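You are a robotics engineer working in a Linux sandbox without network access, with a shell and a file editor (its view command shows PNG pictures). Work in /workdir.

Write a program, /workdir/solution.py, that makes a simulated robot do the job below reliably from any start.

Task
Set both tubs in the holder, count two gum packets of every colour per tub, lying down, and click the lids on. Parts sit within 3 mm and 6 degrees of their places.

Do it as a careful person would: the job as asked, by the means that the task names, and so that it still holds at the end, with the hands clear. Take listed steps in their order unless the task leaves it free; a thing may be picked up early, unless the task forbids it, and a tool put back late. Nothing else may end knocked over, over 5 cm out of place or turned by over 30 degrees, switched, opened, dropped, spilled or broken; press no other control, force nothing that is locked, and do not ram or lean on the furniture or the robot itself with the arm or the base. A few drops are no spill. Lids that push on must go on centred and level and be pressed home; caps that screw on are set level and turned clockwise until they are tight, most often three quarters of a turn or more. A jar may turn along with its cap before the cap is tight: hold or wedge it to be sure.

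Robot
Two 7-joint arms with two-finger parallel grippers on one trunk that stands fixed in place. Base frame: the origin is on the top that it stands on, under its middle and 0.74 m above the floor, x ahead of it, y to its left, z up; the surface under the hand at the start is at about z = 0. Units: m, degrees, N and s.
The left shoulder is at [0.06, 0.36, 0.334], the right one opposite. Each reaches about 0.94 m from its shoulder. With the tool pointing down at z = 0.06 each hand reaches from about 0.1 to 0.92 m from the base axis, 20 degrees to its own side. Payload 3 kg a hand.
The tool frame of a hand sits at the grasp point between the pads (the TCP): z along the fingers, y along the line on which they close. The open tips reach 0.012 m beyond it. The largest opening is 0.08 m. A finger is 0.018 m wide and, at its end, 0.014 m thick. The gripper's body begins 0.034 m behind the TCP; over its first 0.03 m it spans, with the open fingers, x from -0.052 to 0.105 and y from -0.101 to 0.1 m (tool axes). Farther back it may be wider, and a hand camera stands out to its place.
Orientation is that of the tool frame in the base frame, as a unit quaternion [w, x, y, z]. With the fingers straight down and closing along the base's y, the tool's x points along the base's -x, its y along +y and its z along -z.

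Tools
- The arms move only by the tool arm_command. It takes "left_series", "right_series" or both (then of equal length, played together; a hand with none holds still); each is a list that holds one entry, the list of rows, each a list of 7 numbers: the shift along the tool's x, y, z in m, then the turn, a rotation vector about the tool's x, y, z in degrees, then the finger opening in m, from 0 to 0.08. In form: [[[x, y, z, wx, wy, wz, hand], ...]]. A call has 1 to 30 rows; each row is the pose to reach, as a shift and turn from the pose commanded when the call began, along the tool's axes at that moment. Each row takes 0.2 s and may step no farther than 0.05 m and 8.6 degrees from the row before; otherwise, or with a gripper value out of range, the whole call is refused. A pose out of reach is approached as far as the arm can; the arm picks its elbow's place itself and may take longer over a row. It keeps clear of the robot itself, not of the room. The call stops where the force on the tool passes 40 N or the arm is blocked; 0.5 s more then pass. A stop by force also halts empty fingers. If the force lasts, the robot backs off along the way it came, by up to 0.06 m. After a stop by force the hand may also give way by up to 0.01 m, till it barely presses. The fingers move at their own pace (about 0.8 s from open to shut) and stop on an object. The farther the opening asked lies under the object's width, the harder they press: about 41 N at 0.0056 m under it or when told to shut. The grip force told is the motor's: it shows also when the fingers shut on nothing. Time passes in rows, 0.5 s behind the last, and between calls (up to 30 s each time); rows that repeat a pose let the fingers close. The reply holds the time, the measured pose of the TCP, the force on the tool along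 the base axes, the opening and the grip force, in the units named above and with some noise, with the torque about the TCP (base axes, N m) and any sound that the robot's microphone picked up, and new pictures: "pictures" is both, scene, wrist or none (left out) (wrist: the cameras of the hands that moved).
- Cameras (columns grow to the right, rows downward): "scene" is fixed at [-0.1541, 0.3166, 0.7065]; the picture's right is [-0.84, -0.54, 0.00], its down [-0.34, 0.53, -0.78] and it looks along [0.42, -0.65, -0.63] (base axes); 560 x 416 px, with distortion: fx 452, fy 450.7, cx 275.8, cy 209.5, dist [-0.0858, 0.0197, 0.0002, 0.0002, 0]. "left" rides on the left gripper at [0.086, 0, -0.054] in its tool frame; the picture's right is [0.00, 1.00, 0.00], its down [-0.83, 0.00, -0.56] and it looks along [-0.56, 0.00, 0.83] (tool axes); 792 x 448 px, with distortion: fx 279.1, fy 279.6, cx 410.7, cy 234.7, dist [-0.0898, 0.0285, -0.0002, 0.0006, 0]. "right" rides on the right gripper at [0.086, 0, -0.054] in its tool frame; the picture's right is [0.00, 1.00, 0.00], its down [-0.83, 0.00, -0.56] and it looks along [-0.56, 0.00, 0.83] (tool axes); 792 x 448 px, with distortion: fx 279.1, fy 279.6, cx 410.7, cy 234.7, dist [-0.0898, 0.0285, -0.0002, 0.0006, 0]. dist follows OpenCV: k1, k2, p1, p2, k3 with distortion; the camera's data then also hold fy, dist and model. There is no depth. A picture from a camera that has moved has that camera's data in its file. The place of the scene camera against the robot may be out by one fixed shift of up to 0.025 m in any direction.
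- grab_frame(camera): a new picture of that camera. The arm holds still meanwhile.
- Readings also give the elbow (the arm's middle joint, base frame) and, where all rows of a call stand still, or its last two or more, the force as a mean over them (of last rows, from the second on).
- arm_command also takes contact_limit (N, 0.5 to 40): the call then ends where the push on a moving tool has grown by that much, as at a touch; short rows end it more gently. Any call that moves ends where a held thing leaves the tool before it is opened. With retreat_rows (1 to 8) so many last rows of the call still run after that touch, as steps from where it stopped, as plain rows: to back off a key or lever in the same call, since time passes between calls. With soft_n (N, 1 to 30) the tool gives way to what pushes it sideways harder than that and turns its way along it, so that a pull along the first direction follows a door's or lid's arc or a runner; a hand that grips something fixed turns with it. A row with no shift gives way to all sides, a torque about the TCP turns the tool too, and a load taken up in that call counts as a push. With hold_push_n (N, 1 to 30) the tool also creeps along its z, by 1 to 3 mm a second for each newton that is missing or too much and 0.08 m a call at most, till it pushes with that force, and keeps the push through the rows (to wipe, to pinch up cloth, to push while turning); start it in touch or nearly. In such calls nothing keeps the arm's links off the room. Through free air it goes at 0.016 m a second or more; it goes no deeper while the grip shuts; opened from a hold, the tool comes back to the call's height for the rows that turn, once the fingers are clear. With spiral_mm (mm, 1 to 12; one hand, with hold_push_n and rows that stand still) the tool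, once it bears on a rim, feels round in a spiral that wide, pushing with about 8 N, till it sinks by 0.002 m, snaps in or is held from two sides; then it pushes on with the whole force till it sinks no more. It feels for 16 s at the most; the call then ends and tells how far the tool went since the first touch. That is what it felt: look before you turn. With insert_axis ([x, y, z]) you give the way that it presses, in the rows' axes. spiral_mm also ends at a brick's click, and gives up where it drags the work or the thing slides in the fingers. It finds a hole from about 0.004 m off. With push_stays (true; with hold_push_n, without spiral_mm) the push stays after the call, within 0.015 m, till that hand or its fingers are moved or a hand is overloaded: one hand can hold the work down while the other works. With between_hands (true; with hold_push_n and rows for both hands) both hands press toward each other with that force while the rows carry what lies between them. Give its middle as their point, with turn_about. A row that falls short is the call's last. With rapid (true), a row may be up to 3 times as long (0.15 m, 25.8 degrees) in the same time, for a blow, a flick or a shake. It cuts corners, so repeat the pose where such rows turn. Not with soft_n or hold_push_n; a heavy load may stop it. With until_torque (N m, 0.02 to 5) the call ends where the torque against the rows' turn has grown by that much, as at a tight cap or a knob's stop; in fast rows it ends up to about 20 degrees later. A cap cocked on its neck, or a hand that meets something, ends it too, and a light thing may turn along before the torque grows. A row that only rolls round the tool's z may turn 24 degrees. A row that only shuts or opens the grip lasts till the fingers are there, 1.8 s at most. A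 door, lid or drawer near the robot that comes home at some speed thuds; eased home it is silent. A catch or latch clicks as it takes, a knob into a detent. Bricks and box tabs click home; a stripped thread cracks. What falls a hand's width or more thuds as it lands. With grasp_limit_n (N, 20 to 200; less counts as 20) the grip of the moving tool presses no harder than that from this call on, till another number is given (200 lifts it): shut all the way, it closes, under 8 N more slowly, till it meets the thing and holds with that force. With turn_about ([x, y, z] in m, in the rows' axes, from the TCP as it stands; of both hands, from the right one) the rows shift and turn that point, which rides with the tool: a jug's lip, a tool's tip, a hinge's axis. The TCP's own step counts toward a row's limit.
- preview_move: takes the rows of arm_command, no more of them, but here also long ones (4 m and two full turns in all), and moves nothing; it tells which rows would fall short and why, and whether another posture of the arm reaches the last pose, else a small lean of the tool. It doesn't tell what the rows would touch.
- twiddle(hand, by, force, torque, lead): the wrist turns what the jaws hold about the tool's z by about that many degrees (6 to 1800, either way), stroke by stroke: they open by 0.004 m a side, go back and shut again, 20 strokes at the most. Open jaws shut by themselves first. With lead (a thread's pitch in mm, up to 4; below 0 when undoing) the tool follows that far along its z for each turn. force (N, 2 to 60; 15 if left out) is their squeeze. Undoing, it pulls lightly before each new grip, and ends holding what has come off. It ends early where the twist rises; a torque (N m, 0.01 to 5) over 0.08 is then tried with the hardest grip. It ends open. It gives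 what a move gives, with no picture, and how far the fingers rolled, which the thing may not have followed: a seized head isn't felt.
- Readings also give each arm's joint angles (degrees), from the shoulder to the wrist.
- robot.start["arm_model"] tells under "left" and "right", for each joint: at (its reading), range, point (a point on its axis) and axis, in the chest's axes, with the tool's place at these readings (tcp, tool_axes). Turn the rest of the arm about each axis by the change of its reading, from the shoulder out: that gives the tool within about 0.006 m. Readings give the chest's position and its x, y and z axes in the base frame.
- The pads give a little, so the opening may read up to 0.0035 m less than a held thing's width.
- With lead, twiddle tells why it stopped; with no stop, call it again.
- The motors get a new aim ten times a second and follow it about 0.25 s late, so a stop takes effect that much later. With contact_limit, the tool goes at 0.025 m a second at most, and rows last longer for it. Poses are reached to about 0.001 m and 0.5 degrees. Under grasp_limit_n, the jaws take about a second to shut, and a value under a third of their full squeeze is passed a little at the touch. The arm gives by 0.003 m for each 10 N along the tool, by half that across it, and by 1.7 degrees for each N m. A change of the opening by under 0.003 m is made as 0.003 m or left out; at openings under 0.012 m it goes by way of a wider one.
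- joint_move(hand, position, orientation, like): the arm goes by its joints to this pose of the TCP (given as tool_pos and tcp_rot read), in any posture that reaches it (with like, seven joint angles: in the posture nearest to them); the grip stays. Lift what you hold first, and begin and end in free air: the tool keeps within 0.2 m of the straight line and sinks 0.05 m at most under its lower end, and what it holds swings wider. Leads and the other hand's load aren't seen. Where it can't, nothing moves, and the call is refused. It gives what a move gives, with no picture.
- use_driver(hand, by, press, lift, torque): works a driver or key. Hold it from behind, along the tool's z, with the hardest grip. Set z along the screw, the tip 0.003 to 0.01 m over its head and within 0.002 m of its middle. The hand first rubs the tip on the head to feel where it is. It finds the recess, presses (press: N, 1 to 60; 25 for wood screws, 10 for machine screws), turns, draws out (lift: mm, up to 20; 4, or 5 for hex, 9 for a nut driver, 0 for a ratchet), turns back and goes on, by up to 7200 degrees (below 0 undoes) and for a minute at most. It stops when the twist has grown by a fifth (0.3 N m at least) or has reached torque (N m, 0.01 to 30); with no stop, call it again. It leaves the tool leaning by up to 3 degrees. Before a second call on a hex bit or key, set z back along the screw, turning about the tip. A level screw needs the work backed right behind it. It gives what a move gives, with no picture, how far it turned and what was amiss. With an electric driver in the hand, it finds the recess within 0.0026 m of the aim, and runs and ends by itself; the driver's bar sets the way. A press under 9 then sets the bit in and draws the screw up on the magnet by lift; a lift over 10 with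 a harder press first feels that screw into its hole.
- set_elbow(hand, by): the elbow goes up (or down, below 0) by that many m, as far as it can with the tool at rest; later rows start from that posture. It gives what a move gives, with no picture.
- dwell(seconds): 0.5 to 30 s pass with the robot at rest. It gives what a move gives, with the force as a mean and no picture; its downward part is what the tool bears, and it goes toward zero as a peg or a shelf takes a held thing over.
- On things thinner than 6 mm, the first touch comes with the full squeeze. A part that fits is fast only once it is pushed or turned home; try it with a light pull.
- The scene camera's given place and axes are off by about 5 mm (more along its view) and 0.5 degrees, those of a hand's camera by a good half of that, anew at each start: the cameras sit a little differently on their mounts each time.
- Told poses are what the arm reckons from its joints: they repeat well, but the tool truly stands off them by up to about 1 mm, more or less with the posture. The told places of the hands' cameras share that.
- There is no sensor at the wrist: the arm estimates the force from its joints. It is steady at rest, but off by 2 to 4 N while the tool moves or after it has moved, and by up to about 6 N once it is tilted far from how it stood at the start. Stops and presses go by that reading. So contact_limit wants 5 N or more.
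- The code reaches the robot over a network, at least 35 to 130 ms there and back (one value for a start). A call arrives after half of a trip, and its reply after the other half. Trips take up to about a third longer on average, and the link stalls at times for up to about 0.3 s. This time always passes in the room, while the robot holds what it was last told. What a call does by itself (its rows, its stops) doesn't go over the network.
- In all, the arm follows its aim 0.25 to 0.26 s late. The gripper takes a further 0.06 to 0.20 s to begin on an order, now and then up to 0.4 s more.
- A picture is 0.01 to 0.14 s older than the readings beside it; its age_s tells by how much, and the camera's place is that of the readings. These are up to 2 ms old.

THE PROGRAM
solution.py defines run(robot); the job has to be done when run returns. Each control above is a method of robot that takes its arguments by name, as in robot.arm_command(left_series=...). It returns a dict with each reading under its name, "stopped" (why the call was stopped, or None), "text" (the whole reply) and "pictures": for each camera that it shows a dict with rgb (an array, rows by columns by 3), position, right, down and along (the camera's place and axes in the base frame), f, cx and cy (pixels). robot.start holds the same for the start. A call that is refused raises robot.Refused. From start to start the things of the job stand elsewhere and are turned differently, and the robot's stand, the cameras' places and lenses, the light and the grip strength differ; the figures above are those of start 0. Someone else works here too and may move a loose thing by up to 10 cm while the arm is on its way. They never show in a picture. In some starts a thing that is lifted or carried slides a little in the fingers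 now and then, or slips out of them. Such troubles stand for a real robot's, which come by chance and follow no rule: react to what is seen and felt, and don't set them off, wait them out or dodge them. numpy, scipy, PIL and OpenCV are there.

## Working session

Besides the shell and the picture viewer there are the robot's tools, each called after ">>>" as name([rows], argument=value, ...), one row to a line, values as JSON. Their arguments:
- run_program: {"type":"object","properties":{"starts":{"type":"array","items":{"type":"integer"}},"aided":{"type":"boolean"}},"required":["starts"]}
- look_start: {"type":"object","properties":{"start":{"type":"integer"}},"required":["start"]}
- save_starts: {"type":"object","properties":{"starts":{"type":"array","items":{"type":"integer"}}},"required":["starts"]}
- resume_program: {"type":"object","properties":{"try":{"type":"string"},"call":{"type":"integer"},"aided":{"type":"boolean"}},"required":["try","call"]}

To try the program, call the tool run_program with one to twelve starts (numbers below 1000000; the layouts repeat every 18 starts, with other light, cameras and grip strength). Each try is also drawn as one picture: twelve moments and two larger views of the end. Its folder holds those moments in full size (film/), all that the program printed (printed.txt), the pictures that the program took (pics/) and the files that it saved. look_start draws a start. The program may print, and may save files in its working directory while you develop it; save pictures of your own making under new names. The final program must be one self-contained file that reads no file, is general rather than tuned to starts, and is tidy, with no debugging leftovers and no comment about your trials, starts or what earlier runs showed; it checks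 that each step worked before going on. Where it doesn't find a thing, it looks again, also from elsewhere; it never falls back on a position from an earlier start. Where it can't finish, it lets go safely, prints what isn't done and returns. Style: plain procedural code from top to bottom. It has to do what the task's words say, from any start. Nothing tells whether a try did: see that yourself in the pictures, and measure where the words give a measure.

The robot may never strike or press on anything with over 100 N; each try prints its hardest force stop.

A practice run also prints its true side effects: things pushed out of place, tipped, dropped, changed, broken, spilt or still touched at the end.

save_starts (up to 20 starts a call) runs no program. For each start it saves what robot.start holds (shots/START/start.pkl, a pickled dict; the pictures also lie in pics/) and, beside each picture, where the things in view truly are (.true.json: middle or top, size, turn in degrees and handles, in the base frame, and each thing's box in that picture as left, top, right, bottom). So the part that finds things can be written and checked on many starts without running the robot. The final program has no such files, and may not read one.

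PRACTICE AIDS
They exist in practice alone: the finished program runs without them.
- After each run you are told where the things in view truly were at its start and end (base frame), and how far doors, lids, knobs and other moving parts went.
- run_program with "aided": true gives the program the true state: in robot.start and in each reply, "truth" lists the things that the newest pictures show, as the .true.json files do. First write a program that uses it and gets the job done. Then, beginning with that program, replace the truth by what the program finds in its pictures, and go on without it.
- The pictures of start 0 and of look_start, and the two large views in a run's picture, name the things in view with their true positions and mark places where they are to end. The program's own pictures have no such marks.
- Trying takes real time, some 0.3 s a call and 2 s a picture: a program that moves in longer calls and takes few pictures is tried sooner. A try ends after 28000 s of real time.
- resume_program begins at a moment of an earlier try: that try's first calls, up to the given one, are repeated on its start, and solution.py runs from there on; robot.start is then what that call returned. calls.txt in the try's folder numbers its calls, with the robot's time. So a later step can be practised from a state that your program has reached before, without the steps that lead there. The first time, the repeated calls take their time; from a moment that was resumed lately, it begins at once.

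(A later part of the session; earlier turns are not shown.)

```bash
cd /workdir; ls; ls dev; wc -l dev/*.py; cat dev/build.sh; cat dev/head.py dev/geo.py
```

```text
dev
pics
runs
shots
solution.py
start0
v
build.sh
debug.py
exp1.py
exp2.py
exp3.py
exp4.py
exp_base.py
geo.py
head.py
job.py
kin.py
kin1.py
lay.py
ld.py
lg
mkq.py
mont.py
plan.py
probe1.py
see.py
see0.py
t1.py
t10.py
t2.py
t3.py
t4.py
t5.py
t6.py
t7.py
t8.py
t9.py
t_col.py
t_col2.py
t_dims.py
t_dims2.py
t_dims3.py
t_kin.py
t_pad.py
t_pad2.py
u.py
    89 dev/debug.py
    43 dev/exp1.py
    69 dev/exp2.py
    91 dev/exp3.py
    71 dev/exp4.py
    45 dev/exp_base.py
   154 dev/geo.py
     7 dev/head.py
   455 dev/job.py
    69 dev/kin.py
    50 dev/kin1.py
     8 dev/lay.py
    55 dev/ld.py
    30 dev/mkq.py
    15 dev/mont.py
   343 dev/plan.py
    46 dev/probe1.py
   251 dev/see.py
    69 dev/see0.py
    21 dev/t1.py
    23 dev/t10.py
    30 dev/t2.py
    11 dev/t3.py
    29 dev/t4.py
    18 dev/t5.py
    23 dev/t6.py
    30 dev/t7.py
     7 dev/t8.py
    31 dev/t9.py
    15 dev/t_col.py
    27 dev/t_col2.py
    37 dev/t_dims.py
    51 dev/t_dims2.py
    36 dev/t_dims3.py
    12 dev/t_kin.py
    20 dev/t_pad.py
    48 dev/t_pad2.py
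    49 dev/u.py
  2478 total
#!/bin/bash
cd /workdir; cat dev/head.py dev/geo.py dev/kin1.py dev/see.py dev/plan.py dev/job.py > solution.py
[ "$1" = final ] || cat dev/debug.py >> solution.py
python3 -c "import ast;ast.parse(open('solution.py').read())" && wc solution.py
import itertools

import cv2
import numpy as np
from numpy.linalg import inv, norm
from scipy.optimize import least_squares
from scipy.spatial.transform import Rotation


# ---------------------------------------------------------------- poses and shapes

def frame(axis="z", degrees=0.0, shift=(0, 0, 0)):
    angle = np.radians(np.asarray(degrees, float))
    pose = np.zeros(angle.shape + (4, 4)) + np.eye(4)
    i, j = {"x": (1, 2), "y": (2, 0), "z": (0, 1)}[axis]
    pose[..., i, i] = pose[..., j, j] = np.cos(angle)
    pose[..., j, i] = np.sin(angle)
    pose[..., i, j] = -np.sin(angle)
    pose[..., :3, 3] = shift
    return pose


def moved(x=0.0, y=0.0, z=0.0):
    return frame(shift=(x, y, z))


def down(z, turn=0.0, pitch=0.0, roll=0.0, x=0.0, y=0.0):
    """A tool pose with the fingers pointing down, or leaning from there by pitch and roll."""
    return frame("z", turn, (x, y, z)) @ frame("y", 180 + pitch) @ frame("x", roll)


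def apply(pose, points):
    return np.asarray(points) @ pose[:3, :3].T + pose[:3, 3]


def nudge(change):
    """A change of pose, given as a shift in mm and a rotation vector in degrees."""
    pose = moved(*np.asarray(change[:3]) / 1000)
    pose[:3, :3] = cv2.Rodrigues(np.radians(np.asarray(change[3:], float)))[0]
    return pose


def difference(start, end):
    """The nudge that leads from one pose to the other."""
    change = inv(start) @ end
    return np.r_[change[:3, 3] * 1000, Rotation.from_matrix(change[:3, :3]).as_rotvec(degrees=True)]


def between(start, end, count):
    return [start @ nudge(difference(start, end) * k / count) for k in range(1, count + 1)]


def apart(a, b):
    return float(np.linalg.norm((a - b)[:2, 3]))


def turned_like(pose, other):
    """All the things look the same after half a turn: the one of the two poses that is nearer to the other."""
    return pose if pose[:3, 0] @ other[:3, 0] >= 0 else pose @ frame("z", 180)


def block(length, width, low, high, corner=0.0):
    turn = np.radians((0, 30, 60, 90) if corner else (0,))
    arc = np.c_[length / 2 - corner + corner * np.cos(turn), width / 2 - corner + corner * np.sin(turn)]
    return np.array([(x * i, y * j, z) for x, y in arc for i in (1, -1) for j in (1, -1) for z in {low, high}])


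def corners(box):
    pose, half = box
    return apply(pose, block(2 * half[0], 2 * half[1], -half[2], half[2]))


# ---------------------------------------------------------------- the robot's build

HANDS = ("right", "left")
OTHER = {"left": "right", "right": "left"}
ARM_FOOT = {"left": np.array([0.06, 0.36, 0.001]), "right": np.array([0.06, -0.36, 0.001])}
LINK_A = (0, 0, 0, 0.0825, -0.0825, 0, 0.088)
LINK_D = (0.333, 0, 0.316, 0, 0.384, 0, 0)
LINK_TWIST = (0, -90, 90, 90, -90, 90, 90)
WRIST_TO_TCP = 0.207
JOINT_SIGN = {"left": np.array([-1, 1, -1, -1, -1, -1, -1]), "right": np.array([1, 1, 1, -1, 1, -1, 1])}
JOINT_ZERO = {"left": np.array([0, 0, 0, 0, 0, 180, -45]), "right": np.array([0, 0, 0, 0, 0, 180, 45])}
JOINT_LOW = np.array([-164, -99, -164, 6, -164, -33, -209])
JOINT_HIGH = np.array([164, 99, 164, 174, 164, 179, 119])
PARKED = np.array([-80.0, -17, 0, 138, 0, 59, -60])

# Balls that cover the robot: (link,) middle, radius. Those of the feet include the room that the robot keeps from them.
ARM_BALLS = np.array([
    (1, 0, -0.06, 0, 0.065), (1, 0, -0.02, -0.07, 0.06), (1, 0, 0, -0.12, 0.06), (1, 0, 0, -0.16, 0.06),
    (2, 0, 0, 0.06, 0.065), (2, 0, -0.07, 0.03, 0.06), (2, 0, -0.15, 0, 0.06),
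    (3, 0, 0, -0.08, 0.06), (3, 0.04, 0.03, -0.03, 0.06), (3, 0.0825, 0.055, 0, 0.06),
    (4, 0, 0, 0.055, 0.06), (4, -0.04, 0.04, 0.03, 0.06), (4, -0.0825, 0.09, 0, 0.06),
    (5, 0, 0, -0.23, 0.06), (5, 0, 0.04, -0.17, 0.05), (5, 0, 0.07, -0.11, 0.04), (5, 0, 0.08, -0.055, 0.045), (5, 0, 0.075, 0, 0.055),
    (6, 0, 0, 0, 0.055), (6, 0.045, 0, 0, 0.05), (6, 0.088, 0.035, 0, 0.05), (6, 0.088, -0.02, 0, 0.05), (7, 0, 0, 0.075, 0.047),
    (8, 0, -0.07, -0.09, 0.03), (8, 0, 0, -0.09, 0.03), (8, 0, 0.07, -0.09, 0.03), (8, 0.087, 0, -0.056, 0.02)])
UPPER_ARM, FOREARM = slice(0, 7), slice(15, None)
HAND_BALLS = np.array([(x, y, -0.046, 0.012) for x in (-0.011, 0.011) for y in np.linspace(-0.09, 0.09, 15)]
                      + [(0, y, z, 0.033) for z in (-0.075, -0.115) for y in np.linspace(-0.07, 0.07, 6)]
                      + [(0.087, 0, -0.056, 0.022), (0.066, 0, -0.08, 0.016), (0.046, 0, -0.1, 0.016)])
FINGER_BALLS = np.array([(x, y, z, r) for x in (-0.003, 0.003) for y, z, r in ((0.007, 0.005, 0.007), (0.009, -0.008, 0.009), (0.013, -0.023, 0.012))])
FOOT_BALLS = np.array([(foot[0] + x, foot[1], z, r) for foot in ARM_FOOT.values() for x, z, r in (
    (0.002, 0.01, 0.104), (0.002, 0.04, 0.104), (0.002, 0.07, 0.097), (0.002, 0.1, 0.097), (0.002, 0.13, 0.079),
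    (0, 0.16, 0.056), (0, 0.19, 0.056), (0, 0.22, 0.056), (-0.07, 0.05, 0.09))])
MAST_BOXES = [(moved(0, 0.003, 0.06), np.array([0.045, 0.045, 0.06])), (moved(-0.01, 0.003, 0.13), np.array([0.088, 0.028, 0.022])),
              (frame("y", -11.7, (-0.088, 0.01, 0.55)), np.array([0.025, 0.025, 0.45]))]
FOOT_BOXES = [(moved(foot[0] + x, foot[1], z), half) for foot in ARM_FOOT.values()
              for x, z, half in ((-0.04, 0.02, (0.113, 0.09, 0.02)), (0, 0.17, (0.06, 0.06, 0.17)))]
CAMERA = (0.086, 0, -0.054)
OPEN_PAD = np.array([(x, y, z) for x in (-9.45, 9.45) for y in (41, 48.93) for z in (-4.85, 9.1)]) / 1000
FINGER_PROFILE = ((0, 0.0105), (0.011, 0.0105), (0.027, -0.036), (0.002, -0.036), (0, -0.006))


# ---------------------------------------------------------------- the things of the job
# A thing's frame lies under its middle, with x along its length.

ROW = ("green", "green", "orange", "orange", "purple", "purple", "white", "white")
POCKETS = (moved(0.052, 0, 0.008), moved(-0.052, 0, 0.008))
SLOTS = [frame("z", 90, (x, y, 0.0085)) for x in (-0.069, -0.023, 0.023, 0.069) for y in (-0.039, 0.039)]
PACKET_LIFT = 0.013
# The order in which the places of the row are filled, and the strokes along the tub (mm) that each packet makes.
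FILLING = ((0, (6.8,)), (1, (-4, 6.8)), (2, (-4, 6.8)), (7, (-4, 6.8, -6.8)), (6, (4, -6.8)), (5, (4, -6.8)), (3, (4, -6.8, 6)), (4, (-4,)))
LID_ON_TUB = moved(z=0.0585)
CARD_FACE = np.array([(x, y, z) for x, z in ((-0.06, 0.001), (0.087, 0.266)) for y in (0.21, -0.21)])
CARD_FOOT = np.r_[CARD_FACE[:2], CARD_FACE[:2] + (0.196, 0, 0)]
PACKET = np.r_[block(0.04, 0.001, 0.001, 0.02), block(0.032, 0.005, 0.002, 0.019), block(0.025, 0.0076, 0.004, 0.017)]
CLUTTER_HEIGHT = 0.16
WORK_AREA = (-0.04, 0.72, -0.95, 1.15)

# look, levels, quantile, window, band: how a thing shows on a chart of the table. outlines: its shapes, each with the
# step in colour from outside to inside. least: how well it has to fit.
MODELS = {
    "card": {"size": (0.12, 0.42, 0.266), "look": "card", "levels": (0.005,), "quantile": 0.3, "band": 0.04, "least": 0.42,
             "sides": 3, "yaws": np.arange(-12, 12.1, 2), "reaches": (14, 8, 4, 2), "outlines": [(CARD_FACE, (-6, -6, 3))]},
    "rack": {"size": (0.188, 0.146, 0.014), "look": "wood", "levels": (0.01,), "quantile": 0.5, "band": 0.04, "least": 0.45, "close": 0.45,
             "outlines": [(np.r_[block(0.188, 0.146, 0, 0.008), block(0.188, 0.128, 0, 0.014)], (10, 10, 0))]},
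    "holder": {"size": (0.212, 0.086, 0.02), "look": "wood", "levels": (0.012,), "quantile": 0.5, "band": 0.03, "least": 0.45, "close": 0.45,
               "outlines": [(block(0.212, 0.086, 0, 0.02), (10, 10, 0))]},
    "lid": {"size": (0.078, 0.058, 0.016), "look": "red", "levels": (0.014,), "quantile": 0.5, "band": 0.009, "least": 0.48, "close": 0.5,
            "outlines": [(block(0.078, 0.058, 0.0075, 0.0155, 0.005), (2, 0, 0)), (block(0.06, 0.04, 0.016, 0.016), (-2, 0, 0))]},
    "tub": {"size": (0.078, 0.058, 0.066), "look": "clear", "levels": (0.005, 0.06), "quantile": 0.35, "window": 0.25, "band": 0.025,
            "least": 0.25, "close": 0.4, "outlines": [(block(0.078, 0.058, 0, 0.066, 0.004), (-15, -15, 0))]},
    "clutter": {"size": (0.03, 0.03), "look": "odd", "levels": (0.02,), "quantile": 0.3, "window": 0.4},
    **{colour: {"size": (0.046, 0.008, 0.021), "look": colour, "levels": (0.004, 0.017), "quantile": 0.3, "band": 0.004, "least": 0.35, "close": 0.35,
                "outlines": [(PACKET, edge)]}
       for colour, edge in (("green", (-2, 0, 0)), ("orange", (0, 2, 0)), ("purple", (0, -2.5, 0)), ("white", (-4, -6, 0)))},
}
ON_TABLE = (30, 30, 0, 0, 0, 20)
IN_SLOT = (0, 1, 0, 0, 0, 1)
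HOVER = 0.14
READY = 0.034
SLID = ("lid", "rack")
EASY, HARD = 15, 25

# What the program has found out so far.
LINK = {}
ARMS = {hand: {"order": 0.08, "load": None} for hand in HANDS}
MOUNT = {}
TABLE_TONE = {}
THINGS = []
FIXED = []
```

```bash
cd /workdir; cat dev/kin1.py
```

```text
# ---------------------------------------------------------------- the arms' joints

def link_step(k, angle):
    return frame("x", LINK_TWIST[k], (LINK_A[k], 0, 0)) @ frame("z", angle, (0, 0, LINK_D[k]))


def flange_to_tool(hand):
    return frame("z", 180 - JOINT_ZERO[hand][6], (0, 0, WRIST_TO_TCP))


def link_frames(hand, joints):
    angles = np.atleast_2d(joints) * JOINT_SIGN[hand] + JOINT_ZERO[hand]
    frames = [np.broadcast_to(moved(*ARM_FOOT[hand]), (len(angles), 4, 4))]
    for k in range(7):
        frames.append(frames[-1] @ link_step(k, angles[:, k]))
    frames.append(frames[-1] @ flange_to_tool(hand))
    return frames


def postures(hand, tool, rolls=None):
    """All joint angles that give this tool pose, for a sweep of the last joint."""
    rolls = np.arange(-204.0, 115, 3) if rolls is None else np.atleast_1d(rolls)
    q7 = np.repeat(rolls, 2) * JOINT_SIGN[hand][6] + JOINT_ZERO[hand][6]
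    wrist = tool @ np.linalg.inv(flange_to_tool(hand)) @ np.linalg.inv(link_step(6, q7))
    back = ARM_FOOT[hand] + (0, 0, LINK_D[0]) - wrist[:, :3, 3]
    back = np.einsum("nji,nj->ni", wrist[:, :3, :3], back)
    upper, fore, offset = LINK_D[2], LINK_D[4], LINK_A[3]
    a, b = np.hypot(upper, offset), np.hypot(fore, offset)
    with np.errstate(invalid="ignore"):
        inner = np.arccos((a * a + b * b - (back ** 2).sum(1)) / (2 * a * b))
        q4 = inner - np.pi - np.arctan2(offset, upper) - np.arctan2(offset, fore)
        along = -fore - upper * np.cos(q4) + offset * np.sin(q4)
        across = offset - offset * np.cos(q4) - upper * np.sin(q4)
        spread = np.arccos(along / np.hypot(back[:, 0], back[:, 1]))
    q6 = np.arctan2(back[:, 0], back[:, 1]) + spread * np.tile([1, -1], len(rolls))
    q5 = np.arctan2(back[:, 2] * across, (back[:, 0] * np.cos(q6) - back[:, 1] * np.sin(q6)) * across)
    ok = np.isfinite(q5)
    q4, q5, q6 = np.degrees([q4[ok], q5[ok], q6[ok]])
    R = wrist[ok, :3, :3] @ (link_step(3, q4) @ link_step(4, q5) @ link_step(5, q6))[:, :3, :3].transpose(0, 2, 1)
    found = []
    for s in (1, -1):
        q1, q2, q3 = np.degrees([np.arctan2(s * R[:, 1, 2], s * R[:, 0, 2]), s * np.arccos(np.clip(R[:, 2, 2], -1, 1)),
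                                 np.arctan2(s * R[:, 2, 1], -s * R[:, 2, 0])])
        found.append(np.stack([q1, q2, q3, q4, q5, q6, q7[ok]], 1))
    joints = (np.concatenate(found) - JOINT_ZERO[hand]) * JOINT_SIGN[hand]
    middle = (JOINT_LOW + JOINT_HIGH) / 2
    joints = (joints - middle + 180) % 360 - 180 + middle
    return joints[((joints > JOINT_LOW) & (joints < JOINT_HIGH)).all(1)]
```

```bash
cd /workdir; cat dev/see.py
```

```text
# ---------------------------------------------------------------- pictures

def make_view(hand, picture, tool, opening):
    """A picture as log colours (red/green, green/blue, lightness), with its camera."""
    eye = moved(*picture["position"])
    eye[:3, :3] = Rotation.from_matrix(np.array([picture[k] for k in ("right", "down", "along")]).T).as_matrix()
    light = np.log(cv2.GaussianBlur(picture["rgb"].astype(np.float32), (0, 0), 0.8) + 4)
    tone = np.dstack([light[..., 0] - light[..., 1], light[..., 1] - light[..., 2], light.mean(2)])
    return {"hand": hand, "eye": eye, "tool": tool, "opening": opening, "tone": tone, "dist": picture["dist"],
            "focus": np.array([picture["f"], picture["fy"]]), "middle": np.array([picture["cx"], picture["cy"]])}


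def eye_of(view):
    return view["eye"] @ MOUNT[view["hand"]]


def bearings(view, points):
    local = apply(inv(eye_of(view)), points)
    return (local[..., :2] / np.maximum(local[..., 2:], 1e-3)).clip(-9, 9)


def pixels(view, points):
    x, y = np.moveaxis(bearings(view, points), -1, 0)
    k1, k2, p1, p2, k3 = view["dist"]
    r = x * x + y * y
    gain = 1 + r * (k1 + r * (k2 + r * k3))
    bent = np.stack([x * gain + 2 * p1 * x * y + p2 * (r + 2 * x * x), y * gain + p1 * (r + 2 * y * y) + 2 * p2 * x * y], -1)
    return (bent * view["focus"] + view["middle"]).clip(-9999, 9999)


def tones(view, at):
    """Colours at these pixels, relative to the bare table; NaN where the picture shows nothing."""
    flat = at.reshape(-1, at.shape[-2], 2).astype(np.float32)
    if flat.size == 0:
        return np.zeros(at.shape[:-1] + (3,))
    found = cv2.remap(view["tone"], flat[..., 0], flat[..., 1], cv2.INTER_LINEAR, borderValue=(np.nan,) * 3)
    return found.reshape(at.shape[:-1] + (3,)) - TABLE_TONE[view["hand"]]


def without(view, solids, grow=3):
    """The view with these convex solids (each given by its corners) blanked out."""
    hidden = np.zeros(view["tone"].shape[:2], np.uint8)
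    for points in solids:
        edges = points[:, None, None] + (points - points[:, None])[:, :, None] * np.linspace(0, 0.5, 4)[:, None]
        hull = cv2.convexHull(pixels(view, edges.reshape(-1, 3)).astype(np.int32))
        cv2.fillConvexPoly(hidden, hull, 1)
    hidden = cv2.dilate(hidden, np.ones((2 * grow + 1,) * 2, np.uint8))
    return {**view, "tone": np.where(hidden[..., None] > 0, np.float32("nan"), view["tone"])}


def without_hand(view):
    half = view["opening"] / 2
    finger = np.array([(x, half + y, z) for x in (-0.0105, 0.0105) for y, z in FINGER_PROFILE])
    view = without(view, [apply(view["tool"], finger * (1, side, 1)) for side in (1, -1)], 2)
    view["tone"][int(pixels(view, apply(view["tool"], (0.02, 0, -0.034)))[1]) - 12:] = np.nan
    return view


# ---------------------------------------------------------------- outlines

def match_outline(view, pose, shape, cue, reach):
    """Looks for the edge of a convex shape in the picture, within reach pixels of where the pose puts it."""
    flat = bearings(view, apply(pose, shape))
    hull = cv2.convexHull(flat.astype(np.float32), returnPoints=False)[:, 0]
    points, along = [], []
    for i, j in zip(hull, np.roll(hull, -1)):
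        count = int(min(norm(flat[j] - flat[i]) * view["focus"][0] / 3, 60))
        points += [shape[i] + (shape[j] - shape[i]) * k / (count + 1) for k in range(1, count + 1)]
        along += [(shape[j] - shape[i]) * 1e-3] * count
    points, along = np.reshape(points, (-1, 3)), np.reshape(along, (-1, 3))
    at = pixels(view, apply(pose, points))
    ahead = pixels(view, apply(pose, points + along)) - at
    ahead /= norm(ahead, axis=1, keepdims=True) + 1e-12
    inward = np.c_[-ahead[:, 1], ahead[:, 0]]
    steps = np.arange(-reach - 2, reach + 2.1, 0.5)
    profile = sum(tones(view, (at + side * ahead)[:, None] + steps[:, None] * inward[:, None]) for side in (-1.5, 0, 1.5)) @ cue / 3
    rise = profile[:, 6:] - profile[:, :-6]
    seen = np.isfinite(rise).all(1)
    points, at, inward, rise = points[seen], at[seen], inward[seen], rise[seen]
    steps = steps[3:-3]
    peak = np.argmax((rise * (1 - 0.3 * (steps / reach) ** 2))[:, 1:-1], 1) + 1
    before, top, after = (rise[np.arange(len(peak)), peak + k] for k in (-1, 0, 1))
    offset = steps[peak] + 0.25 * ((after - before) / np.maximum(2 * top - before - after, 1e-6)).clip(-1, 1)
    return {"view": view, "points": points, "inward": inward, "target": at + offset[:, None] * inward, "weight": top.clip(0, 1)}


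def misses(match, pose):
    return ((pixels(match["view"], apply(pose, match["points"])) - match["target"]) * match["inward"]).sum(1)


def fit_outline(views, pose, outlines, freedom=ON_TABLE, reaches=(8, 4, 2)):
    """Moves the pose till its outlines lie on the pictures' edges; also gives the share of them that does."""
    free = np.flatnonzero(freedom)
    spread = np.array(freedom, float)[free]
    change = np.zeros(len(free))

    def posed(change):
        return pose @ nudge(np.eye(6)[:, free] @ change)

    for reach in reaches:
        matches = [match_outline(view, posed(change), shape, np.array(cue), reach) for view in views for shape, cue in outlines]
        matches = [match for match in matches if len(match["points"])]
        if sum(len(match["points"]) for match in matches) < 12:
            return pose, 0.0
        change = least_squares(lambda c: np.concatenate([misses(m, posed(c)) * m["weight"] for m in matches] + [c / spread]),
                               change, loss="cauchy", f_scale=max(reach / 4, 0.5), xtol=1e-3, ftol=1e-4).x
    good = [m["weight"] * (abs(misses(m, posed(change))) < 1.2) for m in matches]
    return posed(change), float(np.concatenate(good).mean())


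def calibrate(hand, views):
    """Finds how the camera sits on its mount from the open finger pads, and the table's colour in it."""
    views = [view for view in views if view["hand"] == hand]
    change = np.zeros(6)
    TABLE_TONE[hand] = np.zeros(3)

    def errors(change):
        MOUNT[hand] = nudge(change)
        return np.concatenate([misses(m, m["view"]["tool"]) * m["weight"] * (abs(m["points"][:, 1]) > 0.042) for m in matches]
                              + [change / (2.5, 2.5, 2.5, 0.03, 0.03, 0.1)])

    for reach in (16, 8, 4, 2):
        MOUNT[hand] = nudge(change)
        matches = [match_outline(view, view["tool"], OPEN_PAD * (1, side, 1), np.array([0, 0, -2.5]), reach) for view in views for side in (1, -1)]
        change = least_squares(errors, change, loss="soft_l1").x
    MOUNT[hand] = nudge(change)
    top = grid(np.arange(0.12, 0.45, 0.01), np.arange(-0.45, 0.6, 0.01))
    TABLE_TONE[hand] = np.nanmedian([tones(view, pixels(view, top)) for view in views], axis=(0, 1, 2))


# ---------------------------------------------------------------- searching the table

def grid(xs, ys, z=0.0):
    return np.stack(np.meshgrid(xs, ys, [z], indexing="ij"), -1)[:, :, 0]


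def likeness(tone, look):
    """0 to 1: how much a colour, taken relative to the table, is that of a kind of thing."""
    red, yellow, light = np.moveaxis(tone, -1, 0)
    value = {
        "wood": lambda: 4 * abs(red) + 4 * yellow.clip(0) + 2 * (-yellow - 0.15).clip(0),
        "clear": lambda: np.minimum(np.minimum(-11 * (red + yellow), 4 + 15 * np.minimum(red, yellow)), 3 + 4 * light),
        "card": lambda: np.maximum(-7 * (red + yellow), 6 * abs(red) - 0.3),
        "red": lambda: np.minimum(2 * red - 0.5, 2 - 3 * abs(yellow)),
        "green": lambda: -2.5 * red - 0.4,
        "orange": lambda: 2.5 * yellow - 0.7,
        "purple": lambda: np.minimum(-2.5 * yellow - 0.4, 5 * red),
        "white": lambda: np.minimum(np.minimum(-7 * yellow, 1.5 - 5 * abs(red + 0.04)), 1.2 + 3 * light),
        "odd": lambda: np.maximum(np.maximum(5 * red + 2 * yellow.clip(0), -3 * red), -2 * light - 1.0),
    }[look]()
    return value.clip(0, 1)


def against_surround(layer, step, window):
    """Takes the slowly changing colour of the light out of a chart of the table."""
    skip = max(int(window / 9 / step), 1)
    coarse = np.pad(layer[::skip, ::skip], ((4, 4), (4, 4), (0, 0)), constant_values=np.nan)
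    around = np.lib.stride_tricks.sliding_window_view(coarse, (9, 9), (0, 1))
    usual = np.nan_to_num(quantile(np.moveaxis(around.reshape(*around.shape[:3], 81), -1, 0), 0.5))
    return layer - cv2.resize(usual.clip((-0.15, -0.2, -0.8), (0.15, 0.2, 0.8)), layer.shape[1::-1])


def quantile(layers, share):
    """That quantile of the layers that hold a value, place by place."""
    rank = (np.maximum(np.isfinite(layers).sum(0) - 1, 0) * share).astype(int)
    return np.take_along_axis(np.sort(layers, 0), rank[None], 0)[0]


def chart_of(views, model, area):
    """The table from above, showing how much each place looks like the model in the views."""
    step = min(min(model["size"][:2]) / 8, 0.003)
    xs, ys = np.arange(area[0], area[1], step), np.arange(area[2], area[3], step)
    layers = [tones(view, pixels(view, grid(xs, ys, z))) for view in views for z in model["levels"]]
    if "window" in model:
        layers = [against_surround(layer, step, model["window"]) for layer in layers]
    chart = quantile(likeness(np.array(layers), model["look"]), model["quantile"])
    return np.nan_to_num(chart).astype(np.float32), xs, ys, step


def search(views, model, area):
    """Poses at which a rectangle of the model's size and look stands out from the table, the best first."""
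    chart, xs, ys, step = chart_of(views, model, area)
    half, band = np.array(model["size"][:2]) / 2, model["band"]
    span = int((np.hypot(*half) + 0.012) / step) + 1
    offsets = grid(*[np.arange(-span, span + 1) * step] * 2)
    yaws, scores = model.get("yaws", np.arange(-90, 90, 7.5)), []
    for yaw in yaws:
        local = apply(frame("z", -yaw), offsets)[..., :2]
        sides = []
        for axis, sign in ((0, -1), (1, 1), (1, -1), (0, 1))[:model.get("sides", 4)]:
            out = sign * local[..., axis] - half[axis]
            beside = abs(local[..., 1 - axis]) < half[1 - axis]
            inner, outer = beside & (out < 0) & (out > -band), beside & (out > 0.002) & (out < 0.012)
            sides.append(cv2.filter2D(chart, -1, (inner / inner.sum() - outer / outer.sum()).astype(np.float32)))
        scores.append(0.6 * np.mean(sides, 0) + 0.4 * np.min(sides, 0))
    best, turn = np.max(scores, 0), np.argmax(scores, 0)
    found = []
    while len(found) < 6 and best.max() > 0.12:
        i, j = np.unravel_index(best.argmax(), best.shape)
        found.append((frame("z", yaws[turn[i, j]], (xs[i], ys[j], 0)), float(best[i, j])))
        best[np.hypot(*np.meshgrid(xs - xs[i], ys - ys[j], indexing="ij")) < max(half[1], 0.015)] = 0
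    return found


def nearest(views, pose, count=3):
    return sorted(views, key=lambda view: norm(view["eye"][:3, 3] - pose[:3, 3]))[:count]


def find(views, kind, area=WORK_AREA):
    """All things of a kind that the views show, the surest first."""
    model = MODELS[kind]
    found = []
    for guess, score in search(views, model, area):
        pose, support = fit_outline(nearest(views, guess), guess, model["outlines"], reaches=model.get("reaches", (8, 4, 2)))
        found.append({"kind": kind, "pose": pose, "sure": (support + score) / 2})
    kept = []
    for thing in sorted(found, key=lambda thing: -thing["sure"]):
        if thing["sure"] > model["least"] and all(apart(thing["pose"], other["pose"]) > model["size"][1] * 0.8 for other in kept):
            kept.append(thing)
    return kept


def solid(thing):
    """The corners of the room that a thing takes up."""
    if thing["kind"] == "card":
        return apply(thing["pose"], np.r_[CARD_FACE, CARD_FOOT])
    length, width, height = MODELS[thing["kind"]]["size"]
    return apply(thing["pose"], block(length, width, 0, 0.029 if thing["kind"] == "rack" else height))


def clutter(views):
    """Tall boxes round whatever else stands on the table."""
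    chart, xs, ys, step = chart_of(views, MODELS["clutter"], (0.1,) + WORK_AREA[1:])
    covered = cv2.morphologyEx((chart > 0.5).astype(np.uint8), cv2.MORPH_OPEN, np.ones((5, 5), np.uint8))
    boxes = []
    for contour in cv2.findContours(covered, cv2.RETR_EXTERNAL, cv2.CHAIN_APPROX_SIMPLE)[0]:
        (x, y), size, yaw = cv2.minAreaRect(np.c_[xs[contour[:, 0, 1]], ys[contour[:, 0, 0]]].astype(np.float32))
        boxes.append((frame("z", yaw, (x, y, CLUTTER_HEIGHT / 2)), np.r_[np.array(size) / 2 + 0.008, CLUTTER_HEIGHT / 2]))
    return boxes


def colour_at(views, pose):
    """The colour of the packet that stands at this pose, or None."""
    points = apply(pose, [(x, 0, z) for x in np.linspace(-0.014, 0.014, 8) for z in (0.013, 0.018)])
    seen = np.concatenate([tones(view, pixels(view, points)) for view in views])
    seen = seen[np.isfinite(seen[:, 0])]
    shares = {colour: likeness(seen, colour).sum() / max(len(seen), 6) for colour in ROW}
    best = max(shares, key=shares.get)
    return best if shares[best] > 0.3 else None
```

```bash
cd /workdir; cat dev/plan.py
```

```text
# ---------------------------------------------------------------- keeping clear

def things_of(*kinds):
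    return [thing for thing in THINGS if thing["kind"] in kinds]


def all_but(*ignored):
    return [thing for thing in THINGS if not any(thing is other for other in ignored) and thing["pose"] is not None]


def box_of(thing):
    if thing["kind"] == "card":
        return thing["pose"] @ frame("y", 29, (CARD_FACE[0, 0], 0, 0)) @ moved(0.073, 0, 0.152), np.array([0.075, 0.212, 0.154])
    size = np.array(MODELS[thing["kind"]]["size"])
    return thing["pose"] @ moved(z=size[2] / 2), size / 2


def obstacles(*ignored):
    return MAST_BOXES + FIXED + [box_of(thing) for thing in all_but(*ignored)]


def box_gaps(middles, radii, boxes):
    """The least distance from each set of balls to the boxes."""
    least = np.ones(len(middles))
    low, high = middles.min((0, 1)), middles.max((0, 1))
    for pose, half in boxes:
        extent = abs(pose[:3, :3]) @ half + np.max(radii) + 0.05
        if (pose[:3, 3] + extent > low).all() and (pose[:3, 3] - extent < high).all():
            beyond = abs((middles - pose[:3, 3]) @ pose[:3, :3]) - half
            distance = np.sqrt((beyond.clip(0) ** 2).sum(-1)) + beyond.max(-1).clip(None, 0)
            least = np.minimum(least, (distance - radii).min(-1))
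    return least


def ball_gaps(middles, radii, others, other_radii):
    return (norm(middles[:, :, None] - others[:, None], axis=-1) - radii[:, None] - other_radii).min((1, 2))


def surface(kind):
    """Points all over a thing, in its frame."""
    length, width, height = MODELS[kind]["size"]
    return np.concatenate([grid(np.linspace(-length, length, 5) / 2, np.linspace(-width, width, 4) / 2, z).reshape(-1, 3) for z in (0, height)])


def tool_room(tools, opening, boxes, load=None):
    """How far the hand, and what it holds, keeps from the room and the arms' feet at each of these poses."""
    tools = np.array(tools)
    balls = np.concatenate([HAND_BALLS] + [(FINGER_BALLS + (0, opening / 2, 0, 0)) * (1, side, 1, 1) for side in (1, -1)])
    wider = np.where(np.arange(len(balls)) < len(HAND_BALLS), 0, 0.022)
    if load:
        points = apply(load["hold"], surface(load["thing"]["kind"]))
        balls, wider = np.r_[balls, np.c_[points, np.zeros(len(points))]], np.r_[wider, np.full(len(points), -0.015)]
    middles, radii = balls[:, :3] @ tools[:, :3, :3].transpose(0, 2, 1) + tools[:, None, :3, 3], balls[:, 3]
    table = (middles[..., 2] - radii)[:, :len(HAND_BALLS)].min(1)
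    return np.minimum.reduce([box_gaps(middles, radii, boxes), ball_gaps(middles, radii + wider, FOOT_BALLS[None, :, :3], FOOT_BALLS[:, 3]), table])


def arm_balls(hand, joints):
    frames = link_frames(hand, joints)
    return np.stack([frames[int(link)][:, :3] @ (x, y, z, 1) for link, x, y, z, _ in ARM_BALLS], 1)


def arm_room(hand, joints, boxes, other_joints=PARKED):
    """How far the links keep from the room and from the robot in each of these postures."""
    middles, radii = arm_balls(hand, joints), ARM_BALLS[:, 4]
    links, outer = slice(UPPER_ARM.stop, -4), slice(UPPER_ARM.stop, None)
    own = ball_gaps(middles[:, FOREARM], radii[FOREARM], middles[:, UPPER_ARM], radii[UPPER_ARM])
    other = ball_gaps(middles[:, outer], radii[outer], arm_balls(OTHER[hand], other_joints), radii)
    room = np.minimum(box_gaps(middles[:, links], radii[links], boxes), (middles[..., 2] - radii)[:, links].min(1))
    return np.minimum.reduce([own - 0.014, other - 0.014, room - 0.01])


def squeeze(room):
    """The cost of having only so much room."""
    return np.where(room < 0.003, np.inf, 6 * (1 - room / 0.016).clip(0) ** 2)


def strain(joints):
    """The cost of a posture: near the joints' ends, or with the elbow swung out."""
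    slack = np.minimum(joints - JOINT_LOW, JOINT_HIGH - joints)
    return (((10 - slack).clip(0) / 5) ** 2).sum(-1) + ((joints[..., [0, 2, 4]] / (130, 80, 80)) ** 2).sum(-1)


def next_posture(hand, tool, joints, boxes):
    """The posture that the arm can slide into from these joints on its way to a pose nearby, and its cost."""
    options = postures(hand, tool, joints[6] + np.arange(-45, 45.1, 1.5))
    options = options[abs(options - joints).max(1) < 50]
    if len(options) == 0:
        return None, np.inf
    costs = strain(options) + squeeze(arm_room(hand, options, boxes))
    best = np.argmin(costs + (((options - joints) / 30) ** 2).sum(1))
    return options[best], costs[best]


def best_posture(hand, tools, boxes):
    """The posture at the first of these poses from which the arm follows them all most easily, and its cost."""
    options = postures(hand, tools[-1])
    options = options[np.argsort(strain(options))[:100]]
    if len(options) == 0:
        return None, np.inf
    costs = strain(options) + squeeze(arm_room(hand, options, boxes))
    for _ in range(3):
        joints, worst = options[np.argmin(costs)], costs.min()
        costs[abs(options - joints).max(1) < 25] = np.inf
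        for tool in tools[-2::-1]:
            if np.isfinite(worst):
                joints, cost = next_posture(hand, tool, joints, boxes)
                worst = max(worst, cost)
        if np.isfinite(worst):
            return joints, float(worst)
    return None, np.inf


def plan_route(hand, goal):
    """Postures that lead to the goal's in clear straight moves of the joints, or None."""
    arm = ARMS[hand]
    start, boxes = arm["joints"], obstacles()

    def along(a, b):
        return np.linspace(a, b, int(abs(b - a).max() / 3) + 3)

    def room(joints):
        tools = link_frames(hand, joints)[-1]
        return np.minimum.reduce([tool_room(tools, max(arm["opening"], 0), boxes, arm["load"]), tools[:, 2, 3] - 0.09,
                                  arm_room(hand, joints, boxes, ARMS[OTHER[hand]]["joints"]), -tools[:, 2, 2] - 0.45])

    def clear(a, b):
        joints = along(a, b)
        ends = [slack - 0.002 + abs(joints - end).max(1) * 0.0003 for end, slack in zip((start, goal), end_rooms)]
        return (room(joints) > np.minimum.reduce(ends + [np.full(len(joints), 0.02)])).all()

    def hops(a, b):
        places = link_frames(hand, along(a, b))[-1][:, :3, 3]
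        stray = norm(places - np.linspace(places[0], places[-1], len(places)), axis=1).max()
        if stray < 0.13 and places[:, 2].min() > min(places[0, 2], places[-1, 2]) - 0.03:
            return [b]
        return hops(a, (a + b) / 2) + hops((a + b) / 2, b)

    end_rooms = room(np.array([start, goal]))
    if clear(start, goal):
        return hops(start, goal)
    vias = [np.array([swing, lift, 0, bend, 0, 180 - lift - bend, roll]) for swing in range(-90, 91, 15)
            for lift, bend in ((-15, 135), (-15, 110), (5, 135)) for roll in (start[6], (start[6] + goal[6]) / 2, goal[6])]
    for joints in (start, (start + goal) / 2, goal):
        tool = link_frames(hand, joints)[-1][0]
        for x, z in ((0, 0.07), (0, 0.16), (0.07, 0.05), (0.12, 0.12), (-0.08, 0.1)):
            raised, cost = next_posture(hand, moved(x, 0, z) @ tool, joints, boxes)
            vias += [raised] if np.isfinite(cost) else []
    vias = sorted((via for via, slack in zip(vias, room(np.array(vias))) if slack > 0.02), key=lambda via: norm(via - start) + norm(via - goal))
    outward, inward = [], []
    for via in vias:
        leaves, arrives = clear(start, via), clear(via, goal)
        if leaves and arrives:
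            return hops(start, via) + hops(via, goal)
        outward += [via] * bool(leaves)
        inward += [via] * bool(arrives)
    for a, b in sorted(((a, b) for a in outward for b in inward), key=lambda ab: norm(ab[0] - start) + norm(ab[0] - ab[1]) + norm(ab[1] - goal))[:150]:
        if clear(a, b):
            return hops(start, a) + hops(a, b) + hops(b, goal)
    return None


# ---------------------------------------------------------------- choosing grips

def grip(penalty, opening, width, z, turn, pitch=0, roll=0, x=0.0, y=0.0):
    """tool: the hand's pose in the thing's frame. hold: the thing's pose in the hand, once the pads have squared it."""
    return {"penalty": penalty, "opening": opening, "width": width, "tool": down(z, turn, pitch, roll, x, y),
            "hold": inv(down(z, turn, pitch, 0, x, y)), "name": (opening, turn, pitch, roll, x, y)}


def plain_grips(kind):
    """Grips with which a thing can go straight to its place."""
    if kind in ROW:
        return [grip(abs(pitch) / 4 + abs(roll) / 6, 0.028, 0.008, 0.0265, turn, pitch, roll)
                for turn in (0, 180) for pitch in (0, 8, -8) for roll in (0, 6, -6, 11, -11)]
    z, pitches = {"tub": (0.052, (0, 10, -10, 20, -20)), "lid": (0.016, (0, 10, -10))}[kind]
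    return [grip(abs(pitch) / 8 + abs(x) * 100 + (opening < 0.08), opening, 0.058, z, turn, pitch, 0, x)
            for turn in (0, 180) for pitch in pitches for x in (0, 0.01, -0.01) for opening in (0.08, 0.07)]


def awkward_grips(kind):
    """Grips that serve only to move a thing to where it is easier to get at. Flat things are slid under the fingertips."""
    leans = (0, 15, -15, 28, -28, 40, -40)
    if kind in ROW:
        return ([grip(abs(pitch) / 20 + abs(roll) / 8 + abs(x) * 50, 0.028, 0.008, 0.0225, turn, pitch, roll, x)
                 for turn in (0, 180) for pitch in leans for roll in (0, 11, -11) for x in (0, 0.015, -0.015)]
                + [grip(2 + abs(pitch) / 20, 0.064, 0.046, 0.0225, turn, pitch) for turn in (90, 270) for pitch in leans])
    if kind == "tub":
        return ([grip(abs(pitch) / 20 + abs(x) * 50, 0.074, 0.058, 0.054, turn, pitch, 0, x)
                 for turn in (0, 180) for pitch in leans for x in (0, 0.02, -0.02)]
                + [grip(2 + abs(pitch) / 20, 0.026, 0.003, 0.057, turn + flip, pitch, 0, side * x, side * y)
                   for turn, x, y in ((0, 0, 0.0275), (90, 0.0375, 0)) for flip in (0, 180) for side in (1, -1) for pitch in leans[:5]])
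    if kind == "lid":
        return [grip(abs(pitch) / 10 + abs(x) * 60, 0.02, 0, 0.028, turn, pitch, 0, x)
                for turn in range(0, 360, 20) for pitch in leans[:3] for x in (0, 0.015, -0.015)]
    spots = [(0.06, 0, x, 0) for x in (0, 0.046, -0.046)] + [(0.032, 90, x, y) for x in (0.023, -0.023, 0.069, -0.069) for y in (0.039, -0.039)]
    return [grip(abs(pitch) / 10 + np.hypot(x, y) * 30, opening, 0, 0.026, turn + flip, pitch, 0, x, y)
            for opening, turn, x, y in spots for flip in (0, 180) for pitch in leans[:3]]


def approaches(tool):
    """Ways down to a pose, as (penalty, [hover, ready, pose]): from straight above, or from the side away from a foot."""
    foot = min(ARM_FOOT.values(), key=lambda foot: norm(tool[:2, 3] - foot[:2]))
    away = (tool[:2, 3] - foot[:2]) / norm(tool[:2, 3] - foot[:2])
    return [(shift * 20, [moved(*away * shift, max(HOVER - tool[2, 3], 0.07)) @ tool, moved(z=READY) @ tool, tool])
            for shift in ((0, 0.04, 0.08) if norm(tool[:2, 3] - foot[:2]) < 0.3 else (0,))]


def filled_in(stops):
    return [stops[0]] + [pose for a, b in zip(stops, stops[1:]) for pose in between(a, b, 3)]


def hand_change(hand):
    return float(norm(ARMS[hand]["joints"] - PARKED) < 10)


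def plan_pick(thing, grips, limit, onward):
    """The easiest way to take the thing, counting the cost of what is to follow; None if all cost more than the limit."""
    boxes, options, later = obstacles(thing), [], {}
    for grip in grips:
        for penalty, stops in approaches(thing["pose"] @ grip["tool"]):
            cost = grip["penalty"] + penalty + squeeze(tool_room(filled_in(stops), grip["opening"], boxes).min())
            options += [(cost + hand_change(hand), hand, grip, stops, (hand, grip["name"], penalty)) for hand in HANDS]
    best = None
    for cost, hand, grip, stops, name in sorted(options, key=lambda option: option[0]):
        held = (hand, grip["hold"].tobytes())
        if cost + later.get(held, 0) < limit and name not in thing.get("failed", ()):
            joints, effort = best_posture(hand, stops, boxes)
            if cost + effort < limit and held not in later:
                later[held] = onward(hand, grip)
            cost += effort + later.get(held, 0)
            if cost < limit:
                limit, best = cost, {"thing": thing, "hand": hand, "grip": grip, "stops": stops, "joints": joints, "name": name, "cost": cost}
    return best


def plan_put(hand, thing, hold, goal):
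    """The easier of the two ways round to bring a held thing down on the goal."""
    boxes = obstacles(thing, *goal["touches"])
    ways = []
    for turn in (0, 180):
        tool = goal["pose"] @ frame("z", turn) @ inv(hold)
        stops = [moved(z=max(goal["hover"] - tool[2, 3], 0.04)) @ tool, tool]
        cost = squeeze(tool_room(filled_in(stops), goal["opening"], boxes).min())
        joints, effort = best_posture(hand, stops, boxes) if np.isfinite(cost) else (None, np.inf)
        ways.append({"turn": turn, "joints": joints, "cost": float(cost + effort)})
    return min(ways, key=lambda way: way["cost"])


def plan_delivery(things, goals, limit):
    """The easiest way to bring one of the things straight to one of the goals."""
    best = None
    for thing in things:
        for goal in goals:
            way = plan_pick(thing, plain_grips(thing["kind"]), limit, lambda hand, grip: plan_put(hand, thing, grip["hold"], goal)["cost"])
            if way:
                limit, best = way["cost"], {**way, "goal": goal}
    return best


def place(thing, pose):
    """Notes a thing's new pose; what stands on it goes along."""
    for rider in THINGS:
        if rider.get("on") is thing:
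            place(rider, pose @ inv(thing["pose"]) @ rider["pose"])
    thing["pose"] = pose


def table_room(thing, poses):
    """How far the thing would keep from the others and from the table's edge at each of these poses."""
    length, width, height = MODELS[thing["kind"]]["size"]
    points = grid(np.linspace(-length, length, 13) / 2, np.linspace(-width, width, 11) / 2, height / 2).reshape(-1, 3)
    points = np.array([apply(pose, points) for pose in poses])
    riders = [other for other in THINGS if other.get("on") is thing]
    return np.minimum(box_gaps(points, 0, obstacles(thing, *riders) + FOOT_BOXES), points[..., 0].min(1) - WORK_AREA[0])


def free_places(thing):
    """Poses to which the thing can be slid or carried, the nearest first."""
    pose = thing["pose"]
    if thing["kind"] in SLID:
        steps = [(abs(far - 0.033) + abs(turn) * 0.0008, moved(*apply(frame("z", way), (far, 0, 0))) @ pose @ frame("z", turn))
                 for far in (0.02, 0.033, 0.055, 0.08, 0.12, 0.17) for way in range(0, 360, 30) for turn in (0, 18, -18, 40, -40)]
        least = min(table_room(thing, [pose])[0] - 0.001, 0.006)
        return [goal for _, goal in sorted(steps, key=lambda step: step[0]) if table_room(thing, between(pose, goal, 6)).min() > least]
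    spots = [frame("z", turn, (x, y, 0)) for x in np.arange(0.2, 0.6, 0.05) for y in np.arange(-0.7, 0.7, 0.05) for turn in (0, 90, 45, 135)]
    return sorted((spot for spot, room in zip(spots, table_room(thing, spots)) if room > 0.03), key=lambda spot: apart(spot, pose))[::3]


def plan_shift(thing, pose):
    """The easiest way to slide or carry the thing to this pose on the table."""
    start, boxes = thing["pose"], obstacles(thing)

    def carried(hand, grip):
        return plan_put(hand, thing, grip["hold"], {"pose": pose, "touches": [], "opening": grip["opening"], "hover": HOVER})["cost"]

    def slid(hand, grip):
        tools = [step @ grip["tool"] for step in [start] + between(start, pose, 3)]
        tools.append(moved(z=READY) @ tools[-1])
        cost = squeeze(tool_room(tools, grip["opening"], still).min())
        return cost + (best_posture(hand, tools[::-1], boxes)[1] if np.isfinite(cost) else 0)

    still = obstacles(thing, *[other for other in THINGS if other.get("on") is thing])
    way = plan_pick(thing, awkward_grips(thing["kind"]), HARD, slid if thing["kind"] in SLID else carried)
    return way and {**way, "to": pose}


def plan_easing(thing, goals):
    """A way to move the thing, or the rack that it stands in, so that it can then be brought to one of the goals."""
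    for mover in [thing["on"], thing] if thing.get("on") else [thing]:
        start, tries = mover["pose"], 0
        if not plan_pick(mover, awkward_grips(mover["kind"]), HARD, lambda hand, grip: 0):
            continue
        for pose in free_places(mover)[:150]:
            place(mover, pose)
            helps = plan_delivery([thing], goals, EASY - 3)
            place(mover, start)
            way = plan_shift(mover, pose) if helps else None
            tries += bool(helps)
            if way:
                return way
            if tries > 12:
                break
    return None


def plan_looks(spot):
    """Postures from which a hand's camera sees this spot, the easiest first."""
    boxes, found = obstacles(), []
    tall = [box for box in boxes + FOOT_BOXES if corners(box)[:, 2].max() > 0.1]
    for turn in range(0, 360, 45):
        for back in (0.02, 0.1, 0.19):
            tool = frame("z", turn, (*spot[:2, 3], 0)) @ down(0.2, x=-back)
            sight = np.linspace(apply(tool, CAMERA), spot[:3, 3] + (0, 0, 0.03), 12)
            if tool_room([tool], 0.08, boxes)[0] > 0.02 and box_gaps(sight[None], 0, tall)[0] > 0.015:
                for hand in HANDS:
                    joints, cost = best_posture(hand, [tool], boxes)
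                    cost += back * 15 + hand_change(hand) * 2 + (0.5 if turn % 180 else 0)
                    found += [(cost + norm(joints - ARMS[hand]["joints"]) / 300, hand, joints, turn)] if np.isfinite(cost) else []
    best = {turn: (hand, joints) for _, hand, joints, turn in sorted(found, key=lambda look: -look[0])}
    return [best[turn] for turn in dict.fromkeys(look[3] for look in sorted(found, key=lambda look: look[0]))]
```

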